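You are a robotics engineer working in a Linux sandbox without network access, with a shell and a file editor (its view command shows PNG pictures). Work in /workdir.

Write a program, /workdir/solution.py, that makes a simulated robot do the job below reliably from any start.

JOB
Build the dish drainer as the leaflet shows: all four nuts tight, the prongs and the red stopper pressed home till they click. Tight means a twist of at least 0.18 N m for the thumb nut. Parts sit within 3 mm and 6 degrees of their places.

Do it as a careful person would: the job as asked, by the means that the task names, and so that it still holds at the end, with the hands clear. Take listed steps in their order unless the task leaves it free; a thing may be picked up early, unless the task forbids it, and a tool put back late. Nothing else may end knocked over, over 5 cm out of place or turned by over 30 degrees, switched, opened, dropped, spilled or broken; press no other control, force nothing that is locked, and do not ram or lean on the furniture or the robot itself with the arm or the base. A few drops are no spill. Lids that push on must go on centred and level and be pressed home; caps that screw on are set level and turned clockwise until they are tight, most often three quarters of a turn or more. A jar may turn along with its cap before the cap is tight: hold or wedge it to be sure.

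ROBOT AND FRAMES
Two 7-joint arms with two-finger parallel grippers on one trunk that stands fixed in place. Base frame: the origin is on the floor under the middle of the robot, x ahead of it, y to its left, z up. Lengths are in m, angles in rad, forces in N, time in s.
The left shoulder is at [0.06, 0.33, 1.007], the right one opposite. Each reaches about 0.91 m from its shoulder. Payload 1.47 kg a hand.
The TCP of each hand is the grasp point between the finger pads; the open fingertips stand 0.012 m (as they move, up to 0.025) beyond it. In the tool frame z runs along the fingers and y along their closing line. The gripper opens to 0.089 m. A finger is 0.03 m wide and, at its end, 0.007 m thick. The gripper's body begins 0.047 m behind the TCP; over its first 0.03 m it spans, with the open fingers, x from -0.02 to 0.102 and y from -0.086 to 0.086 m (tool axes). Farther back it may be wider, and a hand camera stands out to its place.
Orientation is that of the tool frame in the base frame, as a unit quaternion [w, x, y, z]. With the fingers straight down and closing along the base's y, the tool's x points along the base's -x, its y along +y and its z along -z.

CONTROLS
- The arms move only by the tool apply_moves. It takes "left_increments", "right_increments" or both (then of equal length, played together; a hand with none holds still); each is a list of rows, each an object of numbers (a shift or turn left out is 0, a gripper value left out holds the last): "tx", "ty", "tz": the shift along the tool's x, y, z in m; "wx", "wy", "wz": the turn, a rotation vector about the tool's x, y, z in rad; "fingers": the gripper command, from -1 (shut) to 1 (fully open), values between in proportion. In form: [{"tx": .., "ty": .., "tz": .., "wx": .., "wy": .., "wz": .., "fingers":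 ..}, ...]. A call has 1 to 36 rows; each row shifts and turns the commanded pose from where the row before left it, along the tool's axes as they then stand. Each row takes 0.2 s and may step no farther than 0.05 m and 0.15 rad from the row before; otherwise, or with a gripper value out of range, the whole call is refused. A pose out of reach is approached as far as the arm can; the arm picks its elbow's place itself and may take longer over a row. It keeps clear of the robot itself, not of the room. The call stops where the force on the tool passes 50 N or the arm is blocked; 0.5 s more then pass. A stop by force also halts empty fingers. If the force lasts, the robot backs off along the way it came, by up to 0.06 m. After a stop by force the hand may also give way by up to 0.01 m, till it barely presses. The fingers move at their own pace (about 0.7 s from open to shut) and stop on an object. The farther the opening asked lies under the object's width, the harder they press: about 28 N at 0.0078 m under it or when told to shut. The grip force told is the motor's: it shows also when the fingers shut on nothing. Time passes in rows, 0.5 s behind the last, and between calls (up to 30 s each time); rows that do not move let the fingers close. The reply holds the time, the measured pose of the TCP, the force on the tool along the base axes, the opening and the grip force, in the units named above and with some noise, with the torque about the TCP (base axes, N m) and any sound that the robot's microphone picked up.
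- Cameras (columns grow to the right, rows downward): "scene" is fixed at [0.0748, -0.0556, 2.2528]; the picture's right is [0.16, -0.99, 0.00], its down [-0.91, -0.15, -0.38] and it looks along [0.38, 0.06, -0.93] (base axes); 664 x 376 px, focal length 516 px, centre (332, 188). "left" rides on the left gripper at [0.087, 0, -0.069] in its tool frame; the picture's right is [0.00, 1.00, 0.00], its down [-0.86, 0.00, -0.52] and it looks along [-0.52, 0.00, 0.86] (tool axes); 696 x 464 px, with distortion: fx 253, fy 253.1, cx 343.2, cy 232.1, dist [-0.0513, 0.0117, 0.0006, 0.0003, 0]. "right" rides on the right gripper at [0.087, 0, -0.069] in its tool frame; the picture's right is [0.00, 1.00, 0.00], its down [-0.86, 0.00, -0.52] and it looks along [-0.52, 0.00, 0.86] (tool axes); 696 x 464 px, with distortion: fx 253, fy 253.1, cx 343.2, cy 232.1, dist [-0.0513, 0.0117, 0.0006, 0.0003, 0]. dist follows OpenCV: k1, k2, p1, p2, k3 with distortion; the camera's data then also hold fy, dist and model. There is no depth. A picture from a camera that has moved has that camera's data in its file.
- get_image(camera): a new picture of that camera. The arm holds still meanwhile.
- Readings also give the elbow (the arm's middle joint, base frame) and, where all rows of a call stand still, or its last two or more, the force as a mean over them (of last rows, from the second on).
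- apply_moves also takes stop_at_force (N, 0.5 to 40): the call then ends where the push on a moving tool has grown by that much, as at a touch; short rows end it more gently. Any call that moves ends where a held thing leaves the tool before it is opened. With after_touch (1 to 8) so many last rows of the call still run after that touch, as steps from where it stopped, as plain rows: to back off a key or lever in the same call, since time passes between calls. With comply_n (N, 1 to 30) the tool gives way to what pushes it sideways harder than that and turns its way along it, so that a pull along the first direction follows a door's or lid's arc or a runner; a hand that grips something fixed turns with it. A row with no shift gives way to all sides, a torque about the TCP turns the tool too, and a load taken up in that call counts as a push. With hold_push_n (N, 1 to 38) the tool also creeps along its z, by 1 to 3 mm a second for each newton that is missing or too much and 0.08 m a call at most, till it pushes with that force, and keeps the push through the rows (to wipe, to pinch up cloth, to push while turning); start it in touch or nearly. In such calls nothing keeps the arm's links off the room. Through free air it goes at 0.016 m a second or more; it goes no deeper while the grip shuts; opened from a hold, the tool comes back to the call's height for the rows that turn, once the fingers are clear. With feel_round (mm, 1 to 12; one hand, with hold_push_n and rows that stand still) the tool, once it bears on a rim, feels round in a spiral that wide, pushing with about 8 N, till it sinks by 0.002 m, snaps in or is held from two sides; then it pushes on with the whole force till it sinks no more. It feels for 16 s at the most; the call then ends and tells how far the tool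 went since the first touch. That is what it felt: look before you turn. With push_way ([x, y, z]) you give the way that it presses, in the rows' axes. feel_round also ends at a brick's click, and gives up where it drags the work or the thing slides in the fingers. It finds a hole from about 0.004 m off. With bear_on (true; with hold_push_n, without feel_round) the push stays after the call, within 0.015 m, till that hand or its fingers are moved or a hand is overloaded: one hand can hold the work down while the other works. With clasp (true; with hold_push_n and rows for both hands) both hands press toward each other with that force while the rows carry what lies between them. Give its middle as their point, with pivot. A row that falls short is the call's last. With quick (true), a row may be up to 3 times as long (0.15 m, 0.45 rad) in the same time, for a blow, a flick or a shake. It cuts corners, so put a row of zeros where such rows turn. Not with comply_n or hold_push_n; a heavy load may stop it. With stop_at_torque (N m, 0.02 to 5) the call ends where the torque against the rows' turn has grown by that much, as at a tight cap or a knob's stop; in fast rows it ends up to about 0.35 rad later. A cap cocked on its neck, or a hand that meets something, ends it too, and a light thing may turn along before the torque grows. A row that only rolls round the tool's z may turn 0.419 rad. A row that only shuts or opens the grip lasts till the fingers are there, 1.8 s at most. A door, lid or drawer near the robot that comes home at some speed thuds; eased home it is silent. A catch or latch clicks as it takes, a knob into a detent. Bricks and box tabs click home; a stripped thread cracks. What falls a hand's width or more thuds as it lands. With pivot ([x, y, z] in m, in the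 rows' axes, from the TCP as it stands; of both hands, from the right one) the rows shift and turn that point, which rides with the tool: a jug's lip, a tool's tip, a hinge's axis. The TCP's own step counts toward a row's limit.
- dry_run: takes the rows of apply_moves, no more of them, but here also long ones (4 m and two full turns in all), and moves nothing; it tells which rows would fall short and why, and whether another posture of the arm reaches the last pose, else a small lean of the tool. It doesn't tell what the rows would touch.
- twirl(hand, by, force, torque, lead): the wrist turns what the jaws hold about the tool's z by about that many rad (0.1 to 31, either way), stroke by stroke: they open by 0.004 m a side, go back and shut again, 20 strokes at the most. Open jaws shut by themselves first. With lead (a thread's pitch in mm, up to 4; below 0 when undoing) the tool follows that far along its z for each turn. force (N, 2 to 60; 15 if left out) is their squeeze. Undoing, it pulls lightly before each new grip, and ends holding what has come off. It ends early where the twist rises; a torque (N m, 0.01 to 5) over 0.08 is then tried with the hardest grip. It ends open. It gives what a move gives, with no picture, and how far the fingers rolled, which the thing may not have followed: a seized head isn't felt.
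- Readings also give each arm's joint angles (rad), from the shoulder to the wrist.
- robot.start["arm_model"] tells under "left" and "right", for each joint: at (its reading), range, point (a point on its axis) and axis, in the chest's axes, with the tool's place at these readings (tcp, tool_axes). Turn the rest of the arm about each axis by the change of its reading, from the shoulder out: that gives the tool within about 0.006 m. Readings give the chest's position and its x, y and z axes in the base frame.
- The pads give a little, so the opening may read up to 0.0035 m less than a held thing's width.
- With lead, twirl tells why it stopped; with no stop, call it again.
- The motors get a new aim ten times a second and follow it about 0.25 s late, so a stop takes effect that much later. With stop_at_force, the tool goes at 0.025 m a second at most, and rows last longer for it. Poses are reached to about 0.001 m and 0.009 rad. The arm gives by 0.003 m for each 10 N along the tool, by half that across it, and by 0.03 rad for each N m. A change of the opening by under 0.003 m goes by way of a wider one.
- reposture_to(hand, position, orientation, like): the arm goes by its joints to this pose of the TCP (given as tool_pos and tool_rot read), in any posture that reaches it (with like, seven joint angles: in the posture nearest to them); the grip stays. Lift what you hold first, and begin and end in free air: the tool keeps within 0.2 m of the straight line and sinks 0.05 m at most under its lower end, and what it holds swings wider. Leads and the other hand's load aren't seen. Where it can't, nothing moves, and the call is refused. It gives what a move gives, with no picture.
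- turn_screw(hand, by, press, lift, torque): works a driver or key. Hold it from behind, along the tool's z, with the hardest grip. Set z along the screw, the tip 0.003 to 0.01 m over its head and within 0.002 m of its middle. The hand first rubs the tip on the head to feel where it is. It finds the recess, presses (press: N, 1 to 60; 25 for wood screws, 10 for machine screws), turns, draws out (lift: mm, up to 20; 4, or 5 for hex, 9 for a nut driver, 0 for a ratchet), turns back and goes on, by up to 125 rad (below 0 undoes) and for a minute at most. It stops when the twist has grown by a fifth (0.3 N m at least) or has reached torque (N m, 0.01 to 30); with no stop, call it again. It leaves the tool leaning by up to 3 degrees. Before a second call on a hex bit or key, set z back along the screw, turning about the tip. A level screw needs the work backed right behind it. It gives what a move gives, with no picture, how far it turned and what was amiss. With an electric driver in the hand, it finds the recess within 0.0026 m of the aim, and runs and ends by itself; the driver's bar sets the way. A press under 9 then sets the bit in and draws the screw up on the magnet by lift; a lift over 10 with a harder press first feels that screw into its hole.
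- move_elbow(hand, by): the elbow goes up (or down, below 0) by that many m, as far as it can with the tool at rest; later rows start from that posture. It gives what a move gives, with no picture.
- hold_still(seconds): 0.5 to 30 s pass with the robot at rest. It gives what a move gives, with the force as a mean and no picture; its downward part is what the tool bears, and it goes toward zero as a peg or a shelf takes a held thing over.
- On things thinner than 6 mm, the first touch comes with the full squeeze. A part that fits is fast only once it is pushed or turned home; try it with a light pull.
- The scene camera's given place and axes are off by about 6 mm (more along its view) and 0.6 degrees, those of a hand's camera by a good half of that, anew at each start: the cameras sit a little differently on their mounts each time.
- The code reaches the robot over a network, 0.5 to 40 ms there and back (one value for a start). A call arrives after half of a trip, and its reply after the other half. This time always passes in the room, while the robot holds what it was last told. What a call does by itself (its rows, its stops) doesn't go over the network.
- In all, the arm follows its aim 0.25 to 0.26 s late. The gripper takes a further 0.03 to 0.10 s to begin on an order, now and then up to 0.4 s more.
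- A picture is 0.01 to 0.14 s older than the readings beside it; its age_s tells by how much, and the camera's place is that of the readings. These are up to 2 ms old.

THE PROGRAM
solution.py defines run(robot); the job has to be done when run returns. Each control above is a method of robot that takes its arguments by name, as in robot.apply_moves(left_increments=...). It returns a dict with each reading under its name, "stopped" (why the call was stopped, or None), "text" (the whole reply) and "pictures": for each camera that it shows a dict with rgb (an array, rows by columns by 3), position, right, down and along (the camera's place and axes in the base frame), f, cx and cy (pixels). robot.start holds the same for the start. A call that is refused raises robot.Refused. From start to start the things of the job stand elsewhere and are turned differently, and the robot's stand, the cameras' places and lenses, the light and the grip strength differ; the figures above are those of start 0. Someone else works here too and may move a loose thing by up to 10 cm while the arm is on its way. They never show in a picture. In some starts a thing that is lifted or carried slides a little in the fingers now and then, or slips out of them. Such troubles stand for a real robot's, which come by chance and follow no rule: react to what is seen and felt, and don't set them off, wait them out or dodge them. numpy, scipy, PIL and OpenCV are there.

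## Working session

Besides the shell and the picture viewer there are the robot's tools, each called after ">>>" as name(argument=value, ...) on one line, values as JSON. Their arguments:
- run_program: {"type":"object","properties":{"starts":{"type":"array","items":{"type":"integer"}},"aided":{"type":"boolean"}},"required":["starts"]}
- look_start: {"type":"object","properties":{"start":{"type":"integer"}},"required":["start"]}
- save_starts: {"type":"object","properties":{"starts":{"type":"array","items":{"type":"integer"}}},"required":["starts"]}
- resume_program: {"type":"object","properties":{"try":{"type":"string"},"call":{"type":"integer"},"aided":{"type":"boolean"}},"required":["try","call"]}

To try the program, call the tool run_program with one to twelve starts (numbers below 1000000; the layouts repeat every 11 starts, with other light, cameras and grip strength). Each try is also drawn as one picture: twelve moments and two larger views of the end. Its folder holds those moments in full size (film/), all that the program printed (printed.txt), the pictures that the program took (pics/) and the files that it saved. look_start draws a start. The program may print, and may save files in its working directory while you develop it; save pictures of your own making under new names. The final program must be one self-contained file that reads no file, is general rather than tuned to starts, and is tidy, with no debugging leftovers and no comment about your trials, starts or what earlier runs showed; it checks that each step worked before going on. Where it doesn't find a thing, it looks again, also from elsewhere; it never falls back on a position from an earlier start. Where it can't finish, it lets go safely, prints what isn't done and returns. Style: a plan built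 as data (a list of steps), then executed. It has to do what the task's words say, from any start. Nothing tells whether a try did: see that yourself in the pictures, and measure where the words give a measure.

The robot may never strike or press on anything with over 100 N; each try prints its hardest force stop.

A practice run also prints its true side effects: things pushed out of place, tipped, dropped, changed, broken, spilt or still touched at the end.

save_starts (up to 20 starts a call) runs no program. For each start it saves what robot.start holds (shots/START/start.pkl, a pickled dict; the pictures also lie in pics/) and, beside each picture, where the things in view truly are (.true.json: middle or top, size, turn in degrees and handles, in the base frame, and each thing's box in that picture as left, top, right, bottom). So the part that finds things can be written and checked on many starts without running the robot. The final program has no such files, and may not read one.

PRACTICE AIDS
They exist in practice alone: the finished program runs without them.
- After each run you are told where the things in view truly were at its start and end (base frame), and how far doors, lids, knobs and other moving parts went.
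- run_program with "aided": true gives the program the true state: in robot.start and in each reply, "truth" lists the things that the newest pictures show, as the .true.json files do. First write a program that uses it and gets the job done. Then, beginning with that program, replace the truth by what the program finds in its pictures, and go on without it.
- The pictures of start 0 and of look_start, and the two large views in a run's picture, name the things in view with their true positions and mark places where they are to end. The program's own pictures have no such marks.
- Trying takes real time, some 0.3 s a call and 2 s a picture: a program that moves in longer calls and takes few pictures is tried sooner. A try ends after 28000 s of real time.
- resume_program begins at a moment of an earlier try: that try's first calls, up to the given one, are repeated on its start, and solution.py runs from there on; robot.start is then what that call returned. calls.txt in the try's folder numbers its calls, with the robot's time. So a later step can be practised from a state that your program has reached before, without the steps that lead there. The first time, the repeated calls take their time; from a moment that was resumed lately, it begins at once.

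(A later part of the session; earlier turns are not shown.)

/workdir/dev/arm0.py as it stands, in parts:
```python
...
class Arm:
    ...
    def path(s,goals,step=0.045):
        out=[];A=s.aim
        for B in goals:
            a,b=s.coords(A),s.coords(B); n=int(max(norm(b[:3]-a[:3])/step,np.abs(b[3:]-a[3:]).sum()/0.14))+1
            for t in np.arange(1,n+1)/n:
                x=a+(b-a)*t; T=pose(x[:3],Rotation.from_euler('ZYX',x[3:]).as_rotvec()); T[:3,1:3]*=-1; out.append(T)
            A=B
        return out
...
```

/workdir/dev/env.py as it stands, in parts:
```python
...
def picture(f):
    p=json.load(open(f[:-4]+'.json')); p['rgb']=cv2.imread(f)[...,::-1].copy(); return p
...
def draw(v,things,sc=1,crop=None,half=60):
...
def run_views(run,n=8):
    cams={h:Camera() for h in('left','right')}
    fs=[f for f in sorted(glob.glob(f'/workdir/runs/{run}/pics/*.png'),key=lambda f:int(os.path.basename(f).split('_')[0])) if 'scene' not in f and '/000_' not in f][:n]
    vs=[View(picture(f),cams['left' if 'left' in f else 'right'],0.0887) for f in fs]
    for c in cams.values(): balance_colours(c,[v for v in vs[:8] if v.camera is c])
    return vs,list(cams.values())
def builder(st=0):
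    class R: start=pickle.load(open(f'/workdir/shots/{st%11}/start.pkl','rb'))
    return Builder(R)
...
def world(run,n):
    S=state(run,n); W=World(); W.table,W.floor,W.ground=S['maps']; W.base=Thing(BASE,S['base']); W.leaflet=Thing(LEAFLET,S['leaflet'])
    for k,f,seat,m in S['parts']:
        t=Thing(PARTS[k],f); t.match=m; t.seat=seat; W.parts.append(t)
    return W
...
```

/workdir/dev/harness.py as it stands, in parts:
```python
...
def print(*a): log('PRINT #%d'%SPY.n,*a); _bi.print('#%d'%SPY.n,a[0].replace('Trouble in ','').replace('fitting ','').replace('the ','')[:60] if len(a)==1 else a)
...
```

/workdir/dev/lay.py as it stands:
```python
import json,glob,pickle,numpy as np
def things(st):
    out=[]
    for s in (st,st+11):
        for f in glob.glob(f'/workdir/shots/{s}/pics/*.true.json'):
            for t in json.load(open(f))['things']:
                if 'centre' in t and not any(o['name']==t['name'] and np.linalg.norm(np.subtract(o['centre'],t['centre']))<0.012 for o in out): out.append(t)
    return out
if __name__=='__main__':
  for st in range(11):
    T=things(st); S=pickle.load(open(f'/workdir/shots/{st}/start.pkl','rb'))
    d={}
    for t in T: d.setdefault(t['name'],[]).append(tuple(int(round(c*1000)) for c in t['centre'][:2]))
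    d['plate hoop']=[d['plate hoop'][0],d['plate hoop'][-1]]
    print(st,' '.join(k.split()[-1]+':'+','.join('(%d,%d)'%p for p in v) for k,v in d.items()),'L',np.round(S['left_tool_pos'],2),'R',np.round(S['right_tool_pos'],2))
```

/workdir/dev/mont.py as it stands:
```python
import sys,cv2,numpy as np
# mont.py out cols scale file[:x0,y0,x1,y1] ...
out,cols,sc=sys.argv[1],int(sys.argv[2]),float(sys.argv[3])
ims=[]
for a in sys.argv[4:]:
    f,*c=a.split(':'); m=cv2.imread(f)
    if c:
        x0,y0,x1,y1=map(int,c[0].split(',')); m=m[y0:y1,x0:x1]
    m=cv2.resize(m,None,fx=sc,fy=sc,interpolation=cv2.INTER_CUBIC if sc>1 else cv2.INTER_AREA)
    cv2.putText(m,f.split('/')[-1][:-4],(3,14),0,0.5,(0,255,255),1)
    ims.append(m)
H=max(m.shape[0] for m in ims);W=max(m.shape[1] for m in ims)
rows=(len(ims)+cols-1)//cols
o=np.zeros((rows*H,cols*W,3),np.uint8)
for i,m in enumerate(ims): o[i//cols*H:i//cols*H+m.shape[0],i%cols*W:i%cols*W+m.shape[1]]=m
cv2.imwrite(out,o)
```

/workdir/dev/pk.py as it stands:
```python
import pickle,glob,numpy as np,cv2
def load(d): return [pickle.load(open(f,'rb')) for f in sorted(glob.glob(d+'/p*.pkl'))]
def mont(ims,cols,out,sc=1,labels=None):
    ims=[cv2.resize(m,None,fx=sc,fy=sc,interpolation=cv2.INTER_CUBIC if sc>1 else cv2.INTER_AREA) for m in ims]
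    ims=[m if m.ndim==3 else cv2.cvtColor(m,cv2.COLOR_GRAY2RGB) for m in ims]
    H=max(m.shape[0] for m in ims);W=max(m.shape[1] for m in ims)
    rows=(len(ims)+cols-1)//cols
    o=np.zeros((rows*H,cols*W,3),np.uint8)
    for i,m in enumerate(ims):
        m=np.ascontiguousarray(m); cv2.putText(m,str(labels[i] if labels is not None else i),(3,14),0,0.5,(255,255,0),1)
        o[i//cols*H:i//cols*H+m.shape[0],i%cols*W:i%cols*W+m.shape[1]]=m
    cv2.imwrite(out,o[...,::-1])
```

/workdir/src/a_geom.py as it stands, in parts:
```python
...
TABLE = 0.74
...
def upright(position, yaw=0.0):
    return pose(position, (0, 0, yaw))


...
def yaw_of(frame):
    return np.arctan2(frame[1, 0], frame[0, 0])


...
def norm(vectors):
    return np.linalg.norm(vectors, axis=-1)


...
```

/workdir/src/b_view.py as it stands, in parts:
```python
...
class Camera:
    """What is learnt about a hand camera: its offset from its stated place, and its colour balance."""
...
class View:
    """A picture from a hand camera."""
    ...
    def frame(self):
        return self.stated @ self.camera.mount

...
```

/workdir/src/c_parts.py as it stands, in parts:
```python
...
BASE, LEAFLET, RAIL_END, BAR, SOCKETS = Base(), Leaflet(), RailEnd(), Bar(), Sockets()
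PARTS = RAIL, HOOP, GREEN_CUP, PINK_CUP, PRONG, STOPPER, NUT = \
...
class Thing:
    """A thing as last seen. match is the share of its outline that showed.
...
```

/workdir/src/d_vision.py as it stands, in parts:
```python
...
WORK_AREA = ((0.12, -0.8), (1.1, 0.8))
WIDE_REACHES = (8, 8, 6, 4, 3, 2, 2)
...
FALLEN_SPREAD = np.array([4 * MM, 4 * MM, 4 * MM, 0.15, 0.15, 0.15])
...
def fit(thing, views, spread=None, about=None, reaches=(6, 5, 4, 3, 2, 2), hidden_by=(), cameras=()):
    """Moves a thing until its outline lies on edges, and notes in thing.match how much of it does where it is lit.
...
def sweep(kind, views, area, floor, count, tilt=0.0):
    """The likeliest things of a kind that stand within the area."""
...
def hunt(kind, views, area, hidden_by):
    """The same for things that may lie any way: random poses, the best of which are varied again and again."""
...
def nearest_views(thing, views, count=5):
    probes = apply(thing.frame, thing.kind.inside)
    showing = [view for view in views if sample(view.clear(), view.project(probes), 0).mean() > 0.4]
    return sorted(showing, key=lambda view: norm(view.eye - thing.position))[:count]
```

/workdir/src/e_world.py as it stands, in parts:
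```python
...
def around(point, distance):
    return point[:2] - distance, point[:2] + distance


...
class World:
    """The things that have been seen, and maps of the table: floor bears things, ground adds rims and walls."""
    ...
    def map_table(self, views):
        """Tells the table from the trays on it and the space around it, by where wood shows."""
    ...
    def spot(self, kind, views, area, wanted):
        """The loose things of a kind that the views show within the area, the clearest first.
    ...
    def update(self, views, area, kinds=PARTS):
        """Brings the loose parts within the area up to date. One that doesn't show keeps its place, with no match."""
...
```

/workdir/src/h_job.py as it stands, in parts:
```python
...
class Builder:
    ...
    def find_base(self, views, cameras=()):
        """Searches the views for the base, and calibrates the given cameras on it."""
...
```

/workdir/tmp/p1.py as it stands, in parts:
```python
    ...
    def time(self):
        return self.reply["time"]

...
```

```bash
cd /workdir; cat src/c_parts.py src/d_vision.py
```

```text
# ---------------------------------------------------------------------------- the parts
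# A part's frame has its origin in the middle of its foot and z up as it stands in the drainer.

SHALLOW_GRIPS = np.array([0, 3.5, 6, 10]) * MM


def chroma(rgb):
    return np.log((rgb[..., ::2] + 6) / (rgb[..., 1:2] + 6))


def likeness(rgb, colour, tolerance):
    """Near 1 where a pixel has the hue and saturation of colour, whatever its brightness."""
    return np.exp(-((chroma(rgb) - chroma(np.float32(colour))) ** 2).sum(-1) / (2 * tolerance ** 2))


def darkness(rgb, size):
    """Near 1 on dark patches that are less than size pixels wide."""
    level = np.log(rgb[..., 0] + 10)
    return np.minimum(cv2.morphologyEx(level, cv2.MORPH_BLACKHAT, np.ones((size, size), np.uint8)), 1)


def paleness(rgb):
    """1 on grey or white, 0 on wood."""
    return np.clip((0.6 - np.log((rgb[..., 0] + 6) / (rgb[..., 2] + 6))) / 0.25, 0, 1)


def ring_edge(centre, radius, side=1):
    """Points, directions and normals along a level circle; the normals point in if side is -1."""
    spokes = circle(max(10, int(2 * np.pi * radius / (2.5 * MM))))
    return np.array([np.add(centre, radius * spokes), np.cross(UP, spokes), side * spokes])


def straight_edge(start, end, normal):
    points = np.linspace(start, end, int(norm(np.subtract(end, start)) / (4 * MM)))
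    return np.array(np.broadcast_arrays(points, unit(points[1] - points[0]), np.array(normal, float)))


def placed_edges(view, frame, edges):
    return edge_outline(view, apply(frame, edges[0]), *(edges[1:] @ frame[:3, :3].T))


class Kind:
    """A kind of thing.

    pieces are convex point sets that make up its body, and period is the turn after which it looks the same. About its
    x axis it stands at one of the angles stands, and lies near one of falls after a fall. Along its outline the picture
    drops in channel; evidence() is high at its inside probes and low at its outside ones. It meets its seat at the
    height entry, is in place once it is less than slack over it, and then sits near one of the poses slants. play is
    how exactly a grip fixes its pose; a small part shows too little of itself to be measured anew after it has slid."""

    period, cell, count, least_score, least_match, sure_match = 2 * np.pi, 2 * MM, 1, 0.25, 0.55, 0.65
    stands, perch, spread = (0.0,), 0.0, np.array([4 * MM, 4 * MM, 0, 0, 0, 0.05])
    leans, banks, offsets, rises = (0.0, 0.15, -0.15, 0.3, -0.3, 0.45, -0.45, 0.6, 0.75), (0.0,), (0.0,), (0.0,)
    gap, slack, slants, press, clicks, small = 10 * MM, 3 * MM, [pose()], 12, False, False
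    play = np.array([1.5 * MM, 0.7 * MM, 1 * MM, 0.005, 0.01, 0.003])

    def grips(self, fallen):
        """The ways to hold it: how awkward each is, and the tool's pose in the part's frame."""
        for lean, bank, offset, rise in product(self.leans, self.banks, self.offsets, self.rises):
            level = rise + max(self.grip_height, min(2.5 * MM + FINGER_HALF_WIDTH * abs(np.sin(lean)), 11 * MM))
            uncovered = max(level - offset * np.tan(lean) - self.grip_height, 0) if self.small else 0
            if not self.small or self.grip_height + uncovered < 12 * MM + rise / 5:
                tips = pose((offset, 0, level), (bank, 0, 0)) @ tool_pose((0, 0, 0), 0, lean)
                yield (2.5 * abs(lean) + 0.4 * bool(offset) + 30 * abs(offset) + 100 * uncovered + (350 * rise) ** 2,
                       tips @ shift(z=self.grip_depth - fingertip(self.width)))

    def outlines(self, view, frame):
        return [(self.channel, *hull_outline(view, [apply(frame, piece) for piece in self.pieces]))]


class Base(Kind):
    """It stands level while the share stance of it is on the table. Beyond that, its near end drops by up to sag."""

    name, cell, channel, least_match = "base", 4 * MM, (0, 0.3, 0.7), 0.5
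    half, stance, sag = np.array([170, 120]) * MM, 0.8, 8 * MM
    floor, rim_top, post_top, stud_top, ring_top, drain_top, peg_top = np.array([8, 20, 20, 49, 17, 16, 21]) * MM
    studs = np.array([(-146, 82), (74, 82), (-146, -28), (74, -28)]) * MM
    rails = studs.reshape(2, 2, 2).mean(1)
    rings = np.array([(127, 72), (127, -10)]) * MM
    pegs = np.array([(40, -86), (-40, -86), (-120, -86)]) * MM
    drain = np.array([127, -86]) * MM

    def __init__(self):
        self.pieces = [box(*np.outer(self.half, (-1, 1)), (0, self.floor))]
        edges, inside, outside = [], [], []
        for out in circle(4):
            along = np.cross(UP, out)
            middle = out * np.r_[self.half, 0] + self.rim_top * UP
            ends = middle + np.outer((-1, 1), along * np.r_[self.half, 0])
            short = ends + np.outer((20 * MM, -20 * MM), along)
            edges += [straight_edge(*short, out), straight_edge(*(short - 3 * MM * out), -out)]
            inside.append(np.linspace(*short, 7) - 10 * MM * out)
            outside.append(np.linspace(*short, 7) + 10 * MM * out)
            wall = np.vstack([ends, ends - 3 * MM * out])
            self.pieces.append(np.vstack([wall, wall * [1, 1, 0]]))
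        rounds = [(ring, self.ring_top, 31.6, 28.1) for ring in self.rings] + [(self.drain, self.drain_top, 11.7, 8.1)]
        for centre, top, outer, inner in rounds:
            edges += [ring_edge((*centre, top), outer * MM), ring_edge((*centre, top), inner * MM, -1)]
        rounds += [(stud, self.post_top, 11, 0) for stud in self.studs]
        rounds += [(stud, self.stud_top, 3, 0) for stud in self.studs]
        rounds += [(peg, self.peg_top, 3.5, 0) for peg in self.pegs]
        for centre, top, outer, _ in rounds:
            self.pieces.append(np.vstack([circle(16) * outer * MM + (*centre, z) for z in (0, top)]))
        self.edges, self.inside, self.outside = np.hstack(edges), np.vstack(inside), np.vstack(outside)

    def evidence(self, rgb):
        return paleness(rgb)

    def outlines(self, view, frame):
        return [(self.channel, *placed_edges(view, frame, self.edges))]


class Leaflet(Kind):
    """Its origin is the middle of its lower edge, and it leans back toward +x."""

    name, cell, channel, least_score = "leaflet", 4 * MM, (0, 0, 1), 0.5
    half_width, length, slope = 0.21, 0.297, np.array([0.5, 0, 0.866])

    def __init__(self):
        rungs = [box([0], (-self.half_width, self.half_width), [0]) + rise * self.slope
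                 for rise in np.linspace(0, self.length, 25)]
        self.pieces = [np.vstack(pair) for pair in zip(rungs, rungs[1:])]
        self.edges = np.hstack([straight_edge(*rungs[0], -self.slope),
                                straight_edge(rungs[0][0], rungs[12][0], (0, -1, 0)),
                                straight_edge(rungs[0][1], rungs[12][1], (0, 1, 0))])
        points, _, normals = self.edges[:, ::8]
        self.inside, self.outside = points - 14 * MM * normals, points + 14 * MM * normals

    def evidence(self, rgb):
        return paleness(rgb)

    def outlines(self, view, frame):
        return [(self.channel, *placed_edges(view, frame, self.edges))]


class Rail(Kind):
    name, count, period, channel, least_score = "rail", 2, np.pi, (-1, 0, 0), 0.15
    length, width, height, entry, slack, grip_height, grip_depth = np.array([250, 22, 16, 29, 5, 3, 0]) * MM
    offsets, rises, press, falls = np.array([0, 30, -30, 60, -60]) * MM, SHALLOW_GRIPS, 0, (0.0,)
    holes, hole_radius = np.array([-75, -45, -15, 15, 45, 75]) * MM, 2.9 * MM

    def __init__(self):
        self.pieces = [box((-self.length / 2, self.length / 2), (-self.width / 2, self.width / 2), (0, self.height))]
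        self.inside = box(np.r_[-110 * MM, self.holes, 110 * MM], [0], [self.height])
        self.outside, self.ends = (self.inside[1:] + self.inside[:-1]) / 2, self.inside[[0, -1]] * [1, 1, 0]
        self.edges = np.hstack([ring_edge(centre, self.hole_radius) for centre in self.inside])

    def evidence(self, rgb):
        return darkness(rgb, 17)

    def grips(self, fallen):
        if not fallen:
            return super().grips(fallen)
        edge = pose((0, -3 * MM, self.height / 2), (np.pi / 2, 0, 0))
        return [(2.5 * abs(lean), edge @ tool_pose((0, 0, 0), yaw, lean) @ shift(z=-fingertip(self.height)))
                for yaw in (0, np.pi) for lean in self.leans[:5]]

    def outlines(self, view, frame):
        holes = [(self.channel, *placed_edges(view, frame, self.edges))] if frame[2, 2] > 0.7 else []
        return holes + BAR.outlines(view, frame)


class RailEnd(Rail):
    """A rail that is pinched between the edges of the pads, where it sticks out beyond its neighbour."""

    offsets, rises, leans = np.array([120, 126, 131, -120, -126, -131]) * MM, SHALLOW_GRIPS[1:3], Rail.leans[:3]

    def grips(self, fallen):
        for effort, grip in super().grips(fallen):
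            yield effort + 300 * (abs(apply(grip, fingertip(self.width) * UP)[0]) - 120 * MM), grip


class Bar(Kind):
    """A rail's body, which shows against anything pale however the rail lies."""

    name, channel, falls = "bar", (0.7, 0, -1), (0.0,)

    def __init__(self):
        self.pieces = Rail().pieces
        self.inside = box(np.linspace(-118, 118, 9), [0], [8]) * MM
        self.outside = np.vstack([box((-90, 0, 90), (-24, 24), [8]), box((-137, 137), [0], [8])]) * MM

    def evidence(self, rgb):
        return cv2.morphologyEx(likeness(rgb, WOOD, 0.3), cv2.MORPH_TOPHAT, np.ones((51, 51), np.uint8))


class Sockets(Kind):
    """The holes for the hoops in both rails, in the base's frame."""

    name, channel, spread = "sockets", Rail.channel, np.array([1 * MM, 1 * MM, 0, 0, 0, 0.005])

    def __init__(self):
        centres = box(Base.rails[0, 0] + Rail.holes, Base.rails[:, 1], [Base.post_top + Rail.height])
        self.edges = np.hstack([ring_edge(centre, Rail.hole_radius) for centre in centres])

    def outlines(self, view, frame):
        return [(self.channel, *placed_edges(view, frame, self.edges))]


class Hoop(Kind):
    name, count, period, channel = "hoop", 6, np.pi, (-1, 0, 0)
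    half_span, top, bend, width, height = np.array([55, 85.3, 25.5, 4.6, 87.6]) * MM
    entry, slack, gap, grip_height, grip_depth = np.array([13, 4, 7, 85.3, 12]) * MM
    leans, banks, press = (0.0, 0.15, -0.15, 0.3, 0.45, 0.6), (0.3, -0.3), 0
    play = np.array([1.5 * MM, 0.7 * MM, 1 * MM, 0.02, 0.01, 0.003])
    stands, perch, falls = (-0.06, 0.06), 0.7 * MM, (0.0, 0.5, 1.0, 1.4, np.pi / 2)
    spread = np.array([4 * MM, 4 * MM, 0, 0.04, 0, 0.05])
    slants = [pose((0, 7 * MM * tilt, 0), (tilt, 0, 0)) for tilt in np.linspace(-0.14, 0.14, 7)]

    def __init__(self):
        knee = np.array([self.half_span, 0, self.top - self.bend])
        arc = knee + self.bend * (circle(32)[:8, [0, 2, 1]] - [1, 0, 0])
        side = np.vstack([np.linspace([self.half_span, 0, 0], knee, 12, endpoint=False), arc,
                          np.linspace([self.half_span - self.bend, 0, self.top], [2.5 * MM, 0, self.top], 6)])
        self.wire = np.vstack([side, side[::-1] * [-1, 1, 1]])
        ball = np.vstack([np.eye(3), -np.eye(3)]) * self.width / 2
        joints = self.wire[[0, 12, 15, 17, 20, 31, 34, 36, 39, 51]]
        self.pieces = [np.vstack([start + ball, end + ball]) for start, end in zip(joints, joints[1:])]
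        self.inside = self.wire[[5, 11, 16, 20, 23, 28, 31, 35, 40, 46]]
        self.outside = np.vstack([self.inside[3:7] + (0, side * 10 * MM, 0) for side in (-1, 1)])

    def evidence(self, rgb):
        return darkness(rgb, 17)

    def outlines(self, view, frame):
        wire = apply(frame, self.wire[1:-1])
        along = unit(np.gradient(wire, axis=0))
        aside = unit(np.cross(along, wire - view.eye))
        return [(self.channel, *edge_outline(view, wire + side * self.width / 2, along, side))
                for side in (aside, -aside)]


class Turned(Kind):
    """A round part, whose profiles give (height, radius) pairs in mm for each of its pieces."""

    period, offsets, falls = 0.0, np.array([0, 8, -8]) * MM, (0.0, 1.0, np.pi / 2)

    def __init__(self):
        self.pieces = [np.vstack([circle(32) * radius + z * UP for z, radius in profile]) * MM
                       for profile in self.profiles]
        spokes = np.vstack([circle(4) * 0.3 * self.width, [0, 0, 0]])
        self.inside = np.vstack([spokes + share * self.height * UP for share in (0.25, 0.9)])
        self.outside = circle(12) * (np.vstack(self.pieces)[:, 0].max() + 9 * MM)

    def grips(self, fallen):
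        if not fallen:
            return super().grips(fallen)
        waist = max(self.grip_height - self.grip_depth, 10 * MM) * UP
        return [(0.0, tool_pose(waist, 0, lean) @ shift(z=4 * MM * (abs(np.cos(lean)) < 0.4) - fingertip(self.width)))
                for lean in np.arange(-3, 3.1, 0.125)]

    def evidence(self, rgb):
        return likeness(rgb, self.colour, 0.1 + 0.25 * norm(chroma(np.float32(self.colour))))


class Nut(Turned):
    name, count, colour, channel, least_match, sure_match = "nut", 4, (38, 36, 35), (-1, 0, 0), 0.5, 0.75
    profiles = [[(0, 9), (4.3, 9)], [(4.3, 12.7), (16, 12.7)]]
    width, height, entry, slack, grip_height, grip_depth = np.array([26, 16, 13, 9.5, 3, 0]) * MM
    small, press, rises, stands, falls = True, 0, SHALLOW_GRIPS, (0.0, np.pi), (0.0, np.pi / 2, np.pi)
    slants = [shift(z=rise * MM) for rise in (0, 3, 6)]

    def evidence(self, rgb):
        return darkness(rgb, 91) * likeness(rgb, self.colour, 0.3)


class Stopper(Turned):
    name, colour, channel, least_match, sure_match = "stopper", (149, 43, 30), (0.5, -1, 0), 0.45, 0.85
    profiles = [[(0, 7.5), (7, 7.5)], [(7, 12), (14, 12), (16, 11.6)]]
    width, height, entry, grip_height, grip_depth = np.array([24, 16, 7, 7.5, 0]) * MM
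    small, clicks, rises, stands, falls = True, True, SHALLOW_GRIPS, (0.0, np.pi), (0.0, 0.95, np.pi / 2, np.pi)


class GreenCup(Turned):
    name, colour, channel = "green cup", (53, 73, 54), (-1, 1, 0)
    profiles = [[(0, 27), (88, 27)]]
    width, height, entry, slack, grip_height, grip_depth = np.array([54, 88, 9, 4, 68, 14]) * MM


class PinkCup(GreenCup):
    name, colour, channel = "pink cup", (110, 52, 53), (0.5, -1, 0.5)


class Prong(Turned):
    name, count, colour, channel, clicks = "prong", 3, (39, 62, 50), (-1, 0.5, 0.3), True
    profiles = [[(0, 14), (4, 14)], [(4, 7.5), (81, 6.6), (85, 4.8), (87, 1)]]
    width, height, entry, grip_height, grip_depth = np.array([15, 87, 13, 66, 14]) * MM


BASE, LEAFLET, RAIL_END, BAR, SOCKETS = Base(), Leaflet(), RailEnd(), Bar(), Sockets()
PARTS = RAIL, HOOP, GREEN_CUP, PINK_CUP, PRONG, STOPPER, NUT = \
    Rail(), Hoop(), GreenCup(), PinkCup(), Prong(), Stopper(), Nut()
RAIL_TOP = BASE.post_top + RAIL.height

# Each part's pose in the base's frame, in the leaflet's order.
SEATS = {kind: [upright((*place, height), np.pi / 2 * (kind is HOOP)) for place in places] for kind, places, height in [
    (RAIL, BASE.rails, BASE.post_top),
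    (NUT, BASE.studs, RAIL_TOP),
    (HOOP, [BASE.rails.mean(0) + (hole, 0) for hole in RAIL.holes], RAIL_TOP - HOOP.entry),
    (STOPPER, [BASE.drain], BASE.drain_top - STOPPER.entry),
    (GREEN_CUP, BASE.rings[:1], BASE.floor),
    (PINK_CUP, BASE.rings[1:], BASE.floor),
    (PRONG, BASE.pegs, BASE.floor)]}


class Thing:
    """A thing as last seen. match is the share of its outline that showed.

    Once it is built in, seat is its place and slant its pose there."""

    def __init__(self, kind, frame, score=0.0):
        self.kind, self.frame, self.score = kind, frame, score
        self.match, self.examined = 0.0, False
        self.seat, self.slant, self.tight = None, pose(), False

    @property
    def position(self):
        return self.frame[:3, 3]

    @property
    def middle(self):
        return apply(self.frame, self.kind.inside.mean(0))

    @property
    def fallen(self):
        return tilt_of(self.frame) > 0.35

    @property
    def pieces(self):
        return [apply(self.frame @ self.slant, piece) for piece in self.kind.pieces]

    @property
    def bottom(self):
        return np.vstack(self.pieces)[:, 2].min()

    @property
    def footprint(self):
        return cv2.convexHull(np.vstack(self.pieces)[:, :2].astype(np.float32))[:, 0]

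    def adopt(self, sighting):
        """Takes the pose of a new sighting, without swapping ends."""
        swapped = self.kind.period == np.pi and self.frame[:3, 0] @ sighting.frame[:3, 0] < 0
        self.frame, self.match = sighting.frame @ spin(np.pi * swapped), sighting.match

    def overlaps(self, other):
        shared = cv2.intersectConvexConvex(self.footprint / MM, other.footprint / MM)[0]
        smaller = min(cv2.contourArea(thing.footprint / MM) for thing in (self, other))
        return shared > 0.3 * smaller or norm(self.position - other.position) < 15 * MM


# ---------------------------------------------------------------------------- finding things

WORK_AREA = ((0.12, -0.8), (1.1, 0.8))
WIDE_REACHES = (8, 8, 6, 4, 3, 2, 2)
SEAT_SPREAD = np.array([1.5 * MM, 1.5 * MM, 1 * MM, 0.03, 0.03, 0.01])
FALLEN_SPREAD = np.array([4 * MM, 4 * MM, 4 * MM, 0.15, 0.15, 0.15])
MOUNT_SPREAD = np.array([3 * MM, 3 * MM, 5 * MM, 0.005, 0.005, 0.005])


def balance_colours(camera, views):
    """Scales the colours so that the table top looks the same in any light."""
    samples = np.vstack([Grid(view.eye - 0.3, view.eye + 0.3, 6 * MM)
                        .overhead(view, view.raw * view.clear()[..., None], TABLE).reshape(-1, 3) for view in views])
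    samples = samples[samples.min(1) > 15].astype(np.float32)
    warmth = np.log(samples[:, 0] / samples[:, 2])
    typical = np.percentile(warmth, 85)
    for _ in range(5):
        wooden = np.abs(warmth - typical) < 0.15
        typical = np.median(warmth[wooden])
    camera.balance = WOOD / np.median(samples[wooden], 0)


def slopes(view, points, outward, about):
    """How far out (px) each outline point goes for a unit shift or turn along the axes of the frame about."""
    axes, arms = about[:3, :3].T, points - about[:3, 3]
    motions = np.concatenate([np.broadcast_to(axes[:, None], (3,) + arms.shape), np.cross(axes[:, None], arms)])
    return ((view.project(points + 1e-5 * motions) - view.project(points)) * outward).sum(2).T / 1e-5


def fit(thing, views, spread=None, about=None, reaches=(6, 5, 4, 3, 2, 2), hidden_by=(), cameras=()):
    """Moves a thing until its outline lies on edges, and notes in thing.match how much of it does where it is lit.

    spread is how far it may be expected to shift and turn along the axes of the frame about. The mounts of the
    given cameras are corrected along with it."""
    spread = thing.kind.spread if spread is None else spread
    about = upright(thing.position, yaw_of(thing.frame)) if about is None else about
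    relative, masks, images = inverse(about) @ thing.frame, [view.clear(hidden_by) for view in views], {}
    scale = np.concatenate([spread] + [MOUNT_SPREAD] * len(cameras))
    state = np.concatenate([np.zeros(6)] + [difference(camera.mount, np.eye(4)) / MOUNT_SPREAD for camera in cameras])
    for reach in reaches:
        stiffness, pull, matched, counted = np.eye(len(state)), -state, 0, 0
        for view, mask in zip(views, masks):
            outlines = thing.kind.outlines(view, thing.frame)
            for channel, points, outward in outlines:
                if (view, channel) not in images:
                    images[view, channel] = view.rgb @ np.float32(channel)
                pixels = view.project(points)
                found, fall, shown = find_edges(images[view, channel], mask, pixels, outward, reach)
                rows = np.zeros((len(points), len(state)))
                rows[:, :6] = slopes(view, points, outward, about)
                if view.camera in cameras:
                    first = 6 + 6 * cameras.index(view.camera)
                    rows[:, first:first + 6] = -slopes(view, points, outward, view.frame)
                rows *= scale
                weights = shown * np.clip(fall / 20, 0, 1) ** 2 / (1 + (4 * found / reach) ** 2)
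                stiffness, pull = stiffness + rows.T * weights @ rows, pull + rows.T @ (weights * found)
                if channel == outlines[0][0]:
                    tolerance = max(1.0, 0.2 / norm(view.eye - points.mean(0)))
                    hits = shown * (fall > 6) * np.clip(1.5 - np.abs(found) / tolerance, 0, 1)
                    lit = shown & (sample(view.raw[..., 0], pixels + 4 * outward) * view.camera.balance[0] > 40)
                    matched, counted = matched + hits.sum(), counted + np.maximum(hits, lit).sum()
        state = state + np.linalg.solve(stiffness, pull)
        steps = [pose(step[:3], step[3:]) for step in (state * scale).reshape(-1, 6)]
        thing.frame = about @ steps[0] @ relative
        for camera, step in zip(cameras, steps[1:]):
            camera.mount = step
    thing.match = matched / max(counted, 15)
    return thing


def sighted(thing, views):
    """The thing as the views show it, close to where it was."""
    return fit(Thing(thing.kind, thing.frame), views, 0.4 * thing.kind.spread)


def stands_out(thing, view):
    """Whether a dark part's outline has something dark within it, and doesn't just run along lines behind it."""
    _, points, outward = thing.kind.outlines(view, thing.frame)[0]
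    inner, outer = (sample(view.rgb[..., 1] * view.clear(), view.project(points) + step * outward) for step in (-5, 5))
    lit = outer > 55
    return (inner > 0.8 * outer)[lit].sum() < 0.6 * max(lit.sum(), 15)


def shows_seated(thing, view):
    """Whether the view shows a part in its seat; if so, notes how it sits there."""
    sightings = []
    for slant in [pose()] if thing.tight else thing.kind.slants:
        wanted = Thing(thing.kind, thing.frame @ slant)
        sighting = fit(Thing(thing.kind, wanted.frame), [view], SEAT_SPREAD)
        error = inverse(wanted.frame) @ sighting.frame
        gaps = apply(error, thing.kind.inside) - thing.kind.inside
        if sighting.match > 0.5 and max(norm(gaps.mean(0)), gaps[:, 2].max()) < 3 * MM and tilt_of(error) < 0.06:
            sightings.append(sighting)
    if sightings:
        thing.slant = inverse(thing.frame) @ max(sightings, key=lambda sighting: sighting.match).frame
    return bool(sightings)


def evidence_maps(kind, views, grid, heights, hidden_by=()):
    """For each height, a map of how much its points look like the kind, going by all the views together."""
    images = []
    for view in views:
        shown = view.clear(hidden_by).astype(np.float32)
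        images.append(np.dstack([kind.evidence(view.rgb) * shown, shown]).astype(np.float32))
    for z in heights:
        total, seen = cv2.split(sum(grid.overhead(view, image, z) for view, image in zip(views, images)))
        yield cv2.GaussianBlur(total / np.maximum(seen, 1.5), (0, 0), 0.7)


def sweep(kind, views, area, floor, count, tilt=0.0):
    """The likeliest things of a kind that stand within the area."""
    stance = pose(rotvec=(tilt, 0, 0))
    stance[2, 3] = kind.perch - Thing(kind, stance).bottom
    probes = apply(stance, np.vstack([kind.inside, kind.outside]))
    signs = np.r_[np.full(len(kind.inside), 1 / len(kind.inside)), np.full(len(kind.outside), -1 / len(kind.outside))]
    margin = int(norm(probes[:, :2]).max() / kind.cell) + 2
    grid = Grid(np.subtract(area[0], margin * kind.cell), np.add(area[1], margin * kind.cell), kind.cell)
    heights, levels = np.unique(np.rint(probes[:, 2] / kind.cell), return_inverse=True)
    layers = list(evidence_maps(kind, views, grid, floor + heights * kind.cell))
    yaws = np.linspace(0, kind.period, 1 + int(kind.period * margin / 2), endpoint=False)
    rows, columns = np.subtract(grid.shape, 2 * margin)
    peaks = []
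    for yaw in yaws:
        score = np.zeros((rows, columns), np.float32)
        offsets = margin + np.rint(apply(spin(yaw), probes)[:, :2] / kind.cell).astype(int)
        for (u, v), level, sign in zip(offsets, levels, signs):
            score = cv2.scaleAdd(layers[level][v:v + rows, u:u + columns], sign, score)
        tops = np.argwhere((score > kind.least_score) & (score >= cv2.dilate(score, np.ones((7, 7), np.uint8))))
        peaks += [(score[v, u], u + margin, v + margin, yaw) for v, u in tops]
    chosen = []
    for score, u, v, yaw in sorted(peaks, reverse=True)[:1500]:
        thing = Thing(kind, upright(grid.points((u, v), floor), yaw) @ stance, score)
        if all(norm(thing.position - other.position) > 6 * kind.cell or 0.4 < abs(yaw - turn) < kind.period - 0.4
               for other, turn in chosen) and sum(thing.overlaps(other) for other, _ in chosen) < 2:
            chosen.append((thing, yaw))
        if len(chosen) == count:
            break
    return [thing for thing, _ in chosen]


def hunt(kind, views, area, hidden_by):
    """The same for things that may lie any way: random poses, the best of which are varied again and again."""
    random, grid, middle = np.random.default_rng(0), Grid(*area, 3 * MM), kind.inside.mean(0)
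    volume = np.array(list(evidence_maps(kind, views, grid, TABLE + grid.cell * np.arange(40), hidden_by))).T

    def rate(centres, turns):
        inside, outside = (map_coordinates(volume, (centres[:, None] + (probes - middle) @ turns.inv().as_matrix()).T
                                           / grid.cell, order=1) for probes in (kind.inside, kind.outside))
        return inside.mean(0) - 0.5 * inside.std(0) - outside.mean(0)

    trials, odds = 150000, volume.ravel().astype(float) ** 6 + 1e-12
    cells = np.transpose(np.unravel_index(random.choice(volume.size, trials, p=odds / odds.sum()), volume.shape))
    angles = np.c_[random.choice(kind.falls, trials), np.zeros(trials), random.uniform(0, 2 * np.pi, trials)]
    turns = Rotation.from_euler("xyz", random.normal(angles, 0.15))
    centres = grid.cell * cells - turns.apply(random.choice(kind.inside, trials) - middle)
    scores = rate(centres, turns)
    for size in np.geomspace(20000, 1000, 24).astype(int):
        best = np.argsort(-scores)[:size]
        centres, turns, scores = centres[best], turns[best], scores[best]
        steps = random.normal(0, 1.2 * MM, (2, size, 3))
        steps[1] /= norm(kind.inside - middle).max()
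        steps *= (rate(centres + steps[0], Rotation.from_rotvec(steps[1]) * turns) > scores)[:, None]
        centres, turns = centres + steps[0], Rotation.from_rotvec(steps[1]) * turns
        scores = rate(centres, turns)
    chosen = []
    for index in np.argsort(-scores):
        frame = pose(centres[index] + (*grid.low, TABLE), turns[index].as_rotvec()) @ shift(*-middle)
        thing = Thing(kind, frame, scores[index])
        if thing.score > kind.least_score and all(norm(thing.middle - other.middle) > 15 * MM or not kind.small
                                                  and frame[:3, 2] @ other.frame[:3, 2] < 0.9 for other in chosen):
            chosen.append(thing)
    if not kind.small:
        return chosen[:30]
    return [Thing(kind, upright(thing.middle, yaw) @ pose(rotvec=(tilt, 0, 0)) @ shift(*-middle), thing.score)
            for thing in chosen[:4] for tilt in kind.falls for yaw in np.arange(8 if tilt % np.pi else 1) * np.pi / 4]


def hunt_rails(views, area, hidden_by):
    """The same for rails, going by their bodies; each gets its holes on the wide face that looks the more dotted."""
    def rolled(kind, thing, angle):
        middle = shift(z=RAIL.height / 2)
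        return Thing(kind, thing.frame @ middle @ pose(rotvec=(angle, 0, 0)) @ inverse(middle), thing.score)

    def dots(rail):
        contrast = 0.0
        for view in nearest_views(rail, views, 8):
            if unit(view.eye - rail.middle) @ rail.frame[:3, 2] > 0.3:
                image = RAIL.evidence(view.rgb) * view.clear()
                holes, wood = (np.median(sample(image, view.project(apply(rail.frame, probes))))
                               for probes in (RAIL.inside, RAIL.outside))
                contrast += holes - wood - 0.1
        return contrast

    rails = []
    for guess in hunt(BAR, views, area, hidden_by)[:6]:
        nearest = nearest_views(guess, views, 8)
        bar = max((fit(rolled(BAR, guess, angle), nearest, FALLEN_SPREAD, upright(guess.middle), WIDE_REACHES)
                   for angle in (0, np.pi / 2)), key=lambda option: option.match)
        rails.append(max((rolled(RAIL, bar, angle) for angle in (0, np.pi)), key=dots))
    return rails


def nearest_views(thing, views, count=5):
    probes = apply(thing.frame, thing.kind.inside)
    showing = [view for view in views if sample(view.clear(), view.project(probes), 0).mean() > 0.4]
    return sorted(showing, key=lambda view: norm(view.eye - thing.position))[:count]
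```

```bash
cd /workdir; cat dev/env.py dev/t47.py; cat src/e_world.py
```

```text
import glob,json,os,sys,time,pickle
sys.path.insert(0,'/workdir/dev')
from pk import mont
for _f in sorted(glob.glob('/workdir/src/*.py')): exec(compile(open(_f).read(),_f,'exec'))
np.set_printoptions(precision=2,suppress=True,linewidth=200)
def picture(f):
    p=json.load(open(f[:-4]+'.json')); p['rgb']=cv2.imread(f)[...,::-1].copy(); return p
def survey_views(st,cams=None):
    if cams is None:
        cams={}
        for h in('left','right'):
            c=Camera(); c.mount,c.balance=pickle.load(open('/workdir/dev/cal9.pkl','rb'))[st,h]; cams[h]=c
    return {h:[View(picture(f),cams[h],0.0887) for f in sorted(glob.glob(f'/workdir/runs/009_start{st}/pics/*_{h}.png'))[1:]] for h in cams}
def draw(v,things,sc=1,crop=None,half=60):
    m=cv2.resize(np.clip(v.rgb*1.25,0,255).astype(np.uint8),None,fx=sc,fy=sc,interpolation=cv2.INTER_CUBIC)
    for t in things:
        for ch,P,N in t.kind.outlines(v,t.frame):
            uv=v.project(P); f,s,ok=find_edges(v.rgb@np.float32(ch),v.clear(),uv,N,2)
            for (a,b),g,o in zip((uv+.5)*sc-.5,(s>6)&(abs(f)<1),ok):
                if o: cv2.circle(m,(int(round(a)),int(round(b))),int(sc>=2),(0,255,0) if g else (255,0,255),-1)
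    if crop is not None:
        c=v.project(np.array(crop))*sc; m=cv2.getRectSubPix(m,(int(2*half*sc),)*2,(float(round(c[0]))+.5,float(round(c[1]))+.5))
    return m
import lay
def true_base(st):
    t=[t for t in lay.things(st%11) if t['name']=='drainer base'][0]; return upright([*t['centre'][:2],TABLE],np.radians(t['yaw']))
def run_views(run,n=8):
    cams={h:Camera() for h in('left','right')}
    fs=[f for f in sorted(glob.glob(f'/workdir/runs/{run}/pics/*.png'),key=lambda f:int(os.path.basename(f).split('_')[0])) if 'scene' not in f and '/000_' not in f][:n]
    vs=[View(picture(f),cams['left' if 'left' in f else 'right'],0.0887) for f in fs]
    for c in cams.values(): balance_colours(c,[v for v in vs[:8] if v.camera is c])
    return vs,list(cams.values())
def builder(st=0):
    class R: start=pickle.load(open(f'/workdir/shots/{st%11}/start.pkl','rb'))
    return Builder(R)
import re
@lru_cache(None)
def logpics(run):
    ns=[int(m.group(1)) for m in re.finditer(r'#(\d+) pic',open(f'/workdir/runs/{run}/log.txt').read())]
    fs=[f for f in sorted(glob.glob(f'/workdir/runs/{run}/pics/*.png'),key=lambda f:int(os.path.basename(f).split('_')[0])) if '/000_' not in f]
    if len(fs)>len(ns): fs=fs[-len(ns):]
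    return dict(zip(ns,fs))
def state(run,n):
    fs=sorted(glob.glob(f'/workdir/runs/{run}/s[0-9]*.pkl'))
    S=pickle.load(open(([f for f in fs if int(f[-8:-4])<=n] or fs[:1])[-1],'rb'))
    if S['maps'] is None: S['maps']=pickle.load(open(fs[0],'rb'))['maps']
    return S
def logview(run,n):
    f=logpics(run)[n]; S=state(run,n); side='left' if 'left' in f else 'right'
    c=Camera(); c.mount,c.balance=S['cams'][side=='right']
    w=88.7
    for m in re.finditer(r'#(\d+) %s \w+ .* w ([\d.]+) '%side[0],open(f'/workdir/runs/{run}/log.txt').read()):
        if int(m.group(1))<n: w=float(m.group(2))
    return View(picture(f),c,w/1000)
def world(run,n):
    S=state(run,n); W=World(); W.table,W.floor,W.ground=S['maps']; W.base=Thing(BASE,S['base']); W.leaflet=Thing(LEAFLET,S['leaflet'])
    for k,f,seat,m in S['parts']:
        t=Thing(PARTS[k],f); t.match=m; t.seat=seat; W.parts.append(t)
    return W
def nums(s): return np.array([float(x) for x in re.findall(r'-?\d+\.?\d*',s)])
def inhands(run,name):
    L=open(f'/workdir/runs/{run}/log.txt').read().split('\n'); out=[]
    for i,l in enumerate(L):
        if l.startswith('  inhand '+name):
            n=int(re.search(r'#(\d+) pic',' '.join(L[i-6:i][::-1])).group(1)); v=logview(run,n); k=[p for p in PARTS if p.name==name][0]
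            e=nums(l); p=nums(L[i-1])[-3:]*MM
            out.append((n,v,p+v.tool[:3,:3]@e[:3]*MM,e[3],p))
    return out
from env import *
run='035_start236'
vs,cams=run_views(run,24); B=builder(236); B.find_base(vs[:8],cams); fit(B.world.base,vs,reaches=WIDE_REACHES,cameras=cams); base=B.world.base
print(base.position,base.match); pickle.dump((base.frame,[(c.mount,c.balance) for c in cams]),open('c236.pkl','wb'))
ims=[]
for n in (223,313,360,362,515,517):
    v=View(picture(f'/workdir/runs/{run}/pics/{n}_left.png'),cams[0],0.0247); tool=v.tool
    stud=min((base.frame@s for s in SEATS[NUT]),key=lambda s:norm(s[:2,3]-tool[:2,3]))
    g=min(NUT.grips(False),key=lambda g:tilt_of(tool@inverse(g[1]))+20*norm((tool@inverse(g[1]))[:2,3]-stud[:2,3])+0.001*g[0])[1]
    f=tool@inverse(g); pads=tool@shift(z=12*MM)
    s=fit(Thing(NUT,f),[v],NUT.play,pads,(6,4,3,2,2))
    t0=time.time(); sl=[fit(Thing(NUT,pads@d@inverse(pads)@f),[v],SLIDE_SPREAD,pads,WIDE_REACHES) for d in SLIDES]; sl.sort(key=lambda t:-t.match)
    print(n,'tilt %.2f'%(np.pi-tilt_of(tool)),(f[:2,3]-stud[:2,3])*1000,'nominal m%.2f'%s.match,(s.middle-Thing(NUT,f).middle)@tool[:3,:3]*1000,'|',[('%.2f'%t.match,((t.middle-Thing(NUT,f).middle)@tool[:3,:3]*1000).round(1).tolist()) for t in sl[:3]],'%.1fs'%(time.time()-t0))
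    ims.append(np.vstack([draw(v,[s],2,f[:3,3],54),draw(v,sl[:1],2,f[:3,3],54)]))
cv2.imwrite('../tmp/a.png',np.clip(np.hstack(ims)[...,::-1]*1.5,0,255).astype(np.uint8))
# ---------------------------------------------------------------------------- what stands on the table

TRAY_FLOOR, TRAY_RIM, HOLDER_TOP = TABLE + np.array([4, 12.5, 26]) * MM
MARGINS = np.array([0, 2, 4, 8, 14]) * MM


def disc(radius):
    return cv2.getStructuringElement(cv2.MORPH_ELLIPSE, (2 * int(round(radius)) + 1,) * 2)


def patches(mask, width):
    """The outlines of the patches in a mask that are at least so many cells wide."""
    mask = cv2.morphologyEx(mask.astype(np.uint8), cv2.MORPH_OPEN, np.ones((width, width), np.uint8))
    return [outline[:, 0] for outline in cv2.findContours(mask, cv2.RETR_EXTERNAL, cv2.CHAIN_APPROX_NONE)[0]]


def around(point, distance):
    return point[:2] - distance, point[:2] + distance


def distinct(candidates, others=()):
    """The clearest of the candidates that overlap neither each other nor the others."""
    found = []
    for thing in sorted(candidates, key=lambda candidate: -candidate.match * min(candidate.score, 0.7) ** 0.3):
        if thing.match > thing.kind.least_match and not any(thing.overlaps(other) for other in [*others, *found]):
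            found.append(thing)
    return found


class World:
    """The things that have been seen, and maps of the table: floor bears things, ground adds rims and walls."""

    def __init__(self):
        self.grid = Grid((0.0, -0.9), (1.2, 0.9), 2 * MM)
        self.base, self.leaflet, self.parts = None, None, []
        self.table = np.ones(self.grid.shape, np.uint8)
        self.floor = np.full(self.grid.shape, (TABLE + TRAY_FLOOR) / 2, np.float32)
        self.ground = self.floor.copy()

    @property
    def things(self):
        return [thing for thing in (self.base, self.leaflet) if thing] + self.parts

    @property
    def wall(self):
        """The y of the table's right edge, where the wall is."""
        return self.grid.low[1] + self.grid.cell * self.table.any(1).argmax()

    def loose(self, kind):
        return [thing for thing in self.parts if thing.kind is kind and thing.seat is None]

    def missing(self, kind):
        return kind.count - sum(thing.kind is kind for thing in self.parts)

    def seated(self, seat):
        return next((thing for thing in self.parts if thing.seat is seat), None)

    def move_base(self, frame):
        self.base.frame = frame
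        for thing in self.parts:
            if thing.seat is not None:
                thing.frame = frame @ thing.seat

    def floor_at(self, point):
        if np.all(np.abs(apply(inverse(self.base.frame), point)[:2]) < BASE.half):
            return TABLE + BASE.floor
        return float(self.grid.read(self.floor, point))

    def bears(self, base, share=BASE.stance):
        """Whether this share of a base at this pose, reckoned from its middle, is on the table."""
        return self.grid.read(self.table, apply(base, share * BASE.edges[0])).all()

    def behind_leaflet(self, point):
        x, y, _ = apply(inverse(self.leaflet.frame), point)
        return x > 0 and abs(y) < LEAFLET.half_width

    def paint(self, layer, points, value):
        cells = ((points[:, :2] - self.grid.low) / self.grid.cell * 16).round().astype(np.int32)
        cv2.fillConvexPoly(layer, cv2.convexHull(cells), float(value), shift=4)

    def note_bump(self, points):
        """Raises the ground under points that have met something unseen."""
        layer = np.zeros_like(self.ground)
        self.paint(layer, points, points[:, 2].min())
        self.ground = np.maximum(self.ground, layer)

    def map_table(self, views):
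        """Tells the table from the trays on it and the space around it, by where wood shows."""
        layers = []
        for view in views:
            rgb, clear = view.rgb, view.clear(self.things, 3)
            wood = (likeness(rgb, WOOD, 0.16) > 0.5) & (rgb[..., 0] > 50)
            layers.append(self.grid.overhead(view, np.dstack([wood * clear, clear]).astype(np.float32), TRAY_RIM))
        wooden, seen = cv2.split(sum(layers))
        bare = patches(wooden > np.maximum(0.7 * seen, 1.5), 9)
        middle = self.grid.cells(self.base.position)
        corners = np.vstack([patch for patch in bare if norm(patch - middle).min() * self.grid.cell < 0.58])
        self.table[:] = 0
        cv2.fillConvexPoly(self.table, cv2.boxPoints(cv2.minAreaRect(corners)).round().astype(np.int32), 1)
        distances = [cv2.distanceTransform(1 - known.astype(np.uint8), cv2.DIST_L2, 3)
                     for known in (wooden > 0.9, (wooden <= 0.9) & (seen > 1.5))]
        covered, trays = (distances[1] < distances[0]) * self.table, np.zeros_like(self.table)
        for thing in (self.base, self.leaflet):
            self.paint(covered, 1.05 * thing.footprint - 0.05 * thing.footprint.mean(0), 0)
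        for patch in patches(covered, 45):
            if not self.behind_leaflet(self.grid.points(patch.mean(0), TABLE)):
                cv2.fillConvexPoly(trays, cv2.convexHull(patch), 1)
        self.floor[:] = np.where(cv2.erode(trays, disc(4)), TRAY_FLOOR, TABLE)
        self.ground[:] = np.where(trays > cv2.erode(trays, disc(2)), TRAY_RIM, self.floor)
        for hoop in self.loose(HOOP):
            for foot in HOOP.wire[[0, -1]]:
                self.paint(self.ground, apply(hoop.frame, foot + box((-11, 11), (-22, 22), [0]) * MM), HOLDER_TOP)
        rows = np.flatnonzero(self.table.any(1))
        self.ground[:rows[0] + 20] = self.ground[rows[-1] + 20:] = TABLE + 1

    def heights(self, without=()):
        """A map of how high everything but these things reaches."""
        layer = np.zeros_like(self.ground)
        pieces = [piece for thing in self.things if thing not in without for piece in thing.pieces]
        for piece in sorted(pieces, key=lambda points: points[:, 2].max()):
            self.paint(layer, piece, piece[:, 2].max())
        return np.maximum(layer, self.ground)

    def obstacles(self, without=()):
        """That map, widened by each of the MARGINS in turn."""
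        layer = self.heights(without)
        return np.dstack([cv2.dilate(layer, disc(margin / self.grid.cell)) for margin in MARGINS])

    def room(self, obstacles, points):
        """How many of the MARGINS these points keep; 0 means that they touch something."""
        return int(np.all(points[:, 2:] > self.grid.read(obstacles, points), 0).sum())

    def plausible(self, thing):
        """Whether a sighting is on the table before the leaflet, and isn't the drain, which looks like a nut."""
        at_drain = norm(apply(inverse(self.base.frame), thing.middle)[:2] - BASE.drain) < 15 * MM
        return (self.grid.read(self.table, thing.footprint).any() and not self.behind_leaflet(thing.position)
                and not (thing.kind is NUT and at_drain))

    def spot(self, kind, views, area, wanted):
        """The loose things of a kind that the views show within the area, the clearest first.

        A free pose always fits a little better than a standing one, so it has to win by a margin."""
        others = [thing for thing in self.parts if thing.seat is not None or (thing.kind is not kind and thing.match)]
        standing = [thing for tilt, floor in product(kind.stands, (TABLE, TRAY_FLOOR))
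                    for thing in sweep(kind, views, area, floor, kind.count + 5, tilt)]
        for thing in filter(self.plausible, standing):
            thing.frame[2, 3] += self.floor_at(thing.position) + kind.perch - thing.bottom
            fit(thing, nearest_views(thing, views), reaches=WIDE_REACHES)
        found = distinct(standing, others)
        sure = [thing for thing in found if thing.match > kind.sure_match]
        if len(sure) < wanted:
            fallen = hunt(kind, views, area, others + sure)
            fallen += hunt_rails(views, area, others + sure) if kind is RAIL else []
            for thing in filter(self.plausible, fallen):
                fit(thing, nearest_views(thing, views), FALLEN_SPREAD, upright(thing.middle), WIDE_REACHES)
                sunk, level = thing.bottom < TABLE - 3 * MM, abs(thing.frame[2, 2]) > 0.94
                thing.match -= 1 if sunk else 0.04 if kind is RAIL and not thing.fallen else 0.2 if level else 0.1
            found = sure + distinct([thing for thing in found + fallen
                                     if all(norm(thing.middle - other.middle) > 12 * MM for other in others + sure)])
        return found[:kind.count]

    def check_seats(self, views):
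        """Finds missing parts that have settled into their seats by themselves."""
        for kind, seats in SEATS.items():
            for seat in seats:
                thing = Thing(kind, self.base.frame @ seat)
                if self.missing(kind) and not kind.clicks and not self.seated(seat) \
                        and sum(shows_seated(thing, view) for view in views) > len(views) / 2:
                    thing.seat = seat
                    self.parts.append(thing)

    def update(self, views, area, kinds=PARTS):
        """Brings the loose parts within the area up to date. One that doesn't show keeps its place, with no match."""
        nearby = [thing for thing in self.parts if np.all((area[0] < thing.middle[:2]) & (thing.middle[:2] < area[1]))]
        for thing in nearby:
            if thing.seat is None and sighted(thing, nearest_views(thing, views)).match < thing.kind.least_match:
                thing.match = 0.0
        for kind in kinds:
            known, missing = self.loose(kind), self.missing(kind)
            if not missing and all(thing.match for thing in known):
                continue
            lost = [thing for thing in known if not thing.match or thing in nearby]
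            for thing in lost:
                thing.match = 0.0
            strangers = []
            for new in self.spot(kind, views, area, missing + len(lost)):
                old = next((thing for thing in known if norm(thing.middle - new.middle) < 12 * MM), None)
                if old:
                    old.adopt(new)
                else:
                    strangers.append(new)
            for new in strangers:
                lost = [thing for thing in lost if not thing.match]
                if missing:
                    self.parts.append(new)
                    missing -= 1
                elif lost:
                    min(lost, key=lambda thing: norm(thing.position - new.position)).adopt(new)
```

```bash
cd /workdir/dev; cat > t50.py <<'E'
from env import *
run='040_start249'
if not os.path.exists('c249.pkl'):
    vs,cams=run_views(run,24); B=builder(249); B.find_base(vs[:8],cams); fit(B.world.base,vs,reaches=WIDE_REACHES,cameras=cams); W=B.world
    W.leaflet=fit([t for t in sweep(LEAFLET,vs[:8],WORK_AREA,TABLE,8) if abs(yaw_of(t.frame))<1][0],vs[:8])
    for kinds in ([RAIL],PARTS):
        W.parts=[]; W.update(vs,WORK_AREA,kinds); W.map_table(vs)
    pickle.dump((W.base.frame,W.leaflet.frame,(W.table,W.floor,W.ground),[(c.mount,c.balance) for c in cams]),open('c249.pkl','wb'))
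bf,lf,maps,cc=pickle.load(open('c249.pkl','rb'))
W=World(); W.table,W.floor,W.ground=maps; W.base=Thing(BASE,bf); W.leaflet=Thing(LEAFLET,lf)
c=Camera(); c.mount,c.balance=cc[0]
vs=[View(picture(f'/workdir/runs/{run}/pics/{n}_left.png'),c,0.0887) for n in (850,856,863,869,874)]
area=around(np.array([0.312,0.337]),0.15)
t0=time.time(); found=W.spot(NUT,vs,area,1); print(time.time()-t0)
def show(t): print(t.middle*1000,'axis',t.frame[:3,2],'m %.2f s %.2f bottom %.1f'%(t.match,t.score,t.bottom*1000))
for t in found: show(t)
print('all')
fl=hunt(NUT,vs,area,[])
fl=[t for t in fl if norm(t.middle-(0.312,0.337,0.756))<0.03]
for t in fl: fit(t,nearest_views(t,vs),FALLEN_SPREAD,upright(t.middle),WIDE_REACHES); show(t)
best=max(fl,key=lambda t:t.match)
vs2=vs+[View(picture(f'/workdir/runs/{run}/pics/{n}_left.png'),c,0.046) for n in (881,883)]
cv2.imwrite('../tmp/a.png',np.vstack([np.hstack([draw(v,[t],3,t.middle,35) for v in vs2]) for t in (found[0],best)])[...,::-1])
E
time python t50.py; cd ..; python dev/mont.py tmp/m1.png 4 0.6 $(for n in $(ls runs/040_start249/pics/*.png | xargs -n1 basename | sort -n | awk -F_ '$1>590 && $1<650'); do echo runs/040_start249/pics/$n; done)
```

```text
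3.442620277404785
[311.26 319.67 753.2 ] axis [0. 0. 1.] m 0.50 s 0.76 bottom 744.0
[189.04 234.91 749.2 ] axis [0. 0. 1.] m 0.53 s 0.33 bottom 740.0
[189.07 280.14 749.2 ] axis [0. 0. 1.] m 0.51 s 0.33 bottom 740.0
allTraceback (most recent call last):
  File "/workdir/dev/t50.py", line 21, in <module>
    best=max(fl,key=lambda t:t.match)
ValueError: max() iterable argument is empty

real	1m15.805s
user	1m22.871s
sys	0m6.739s
```

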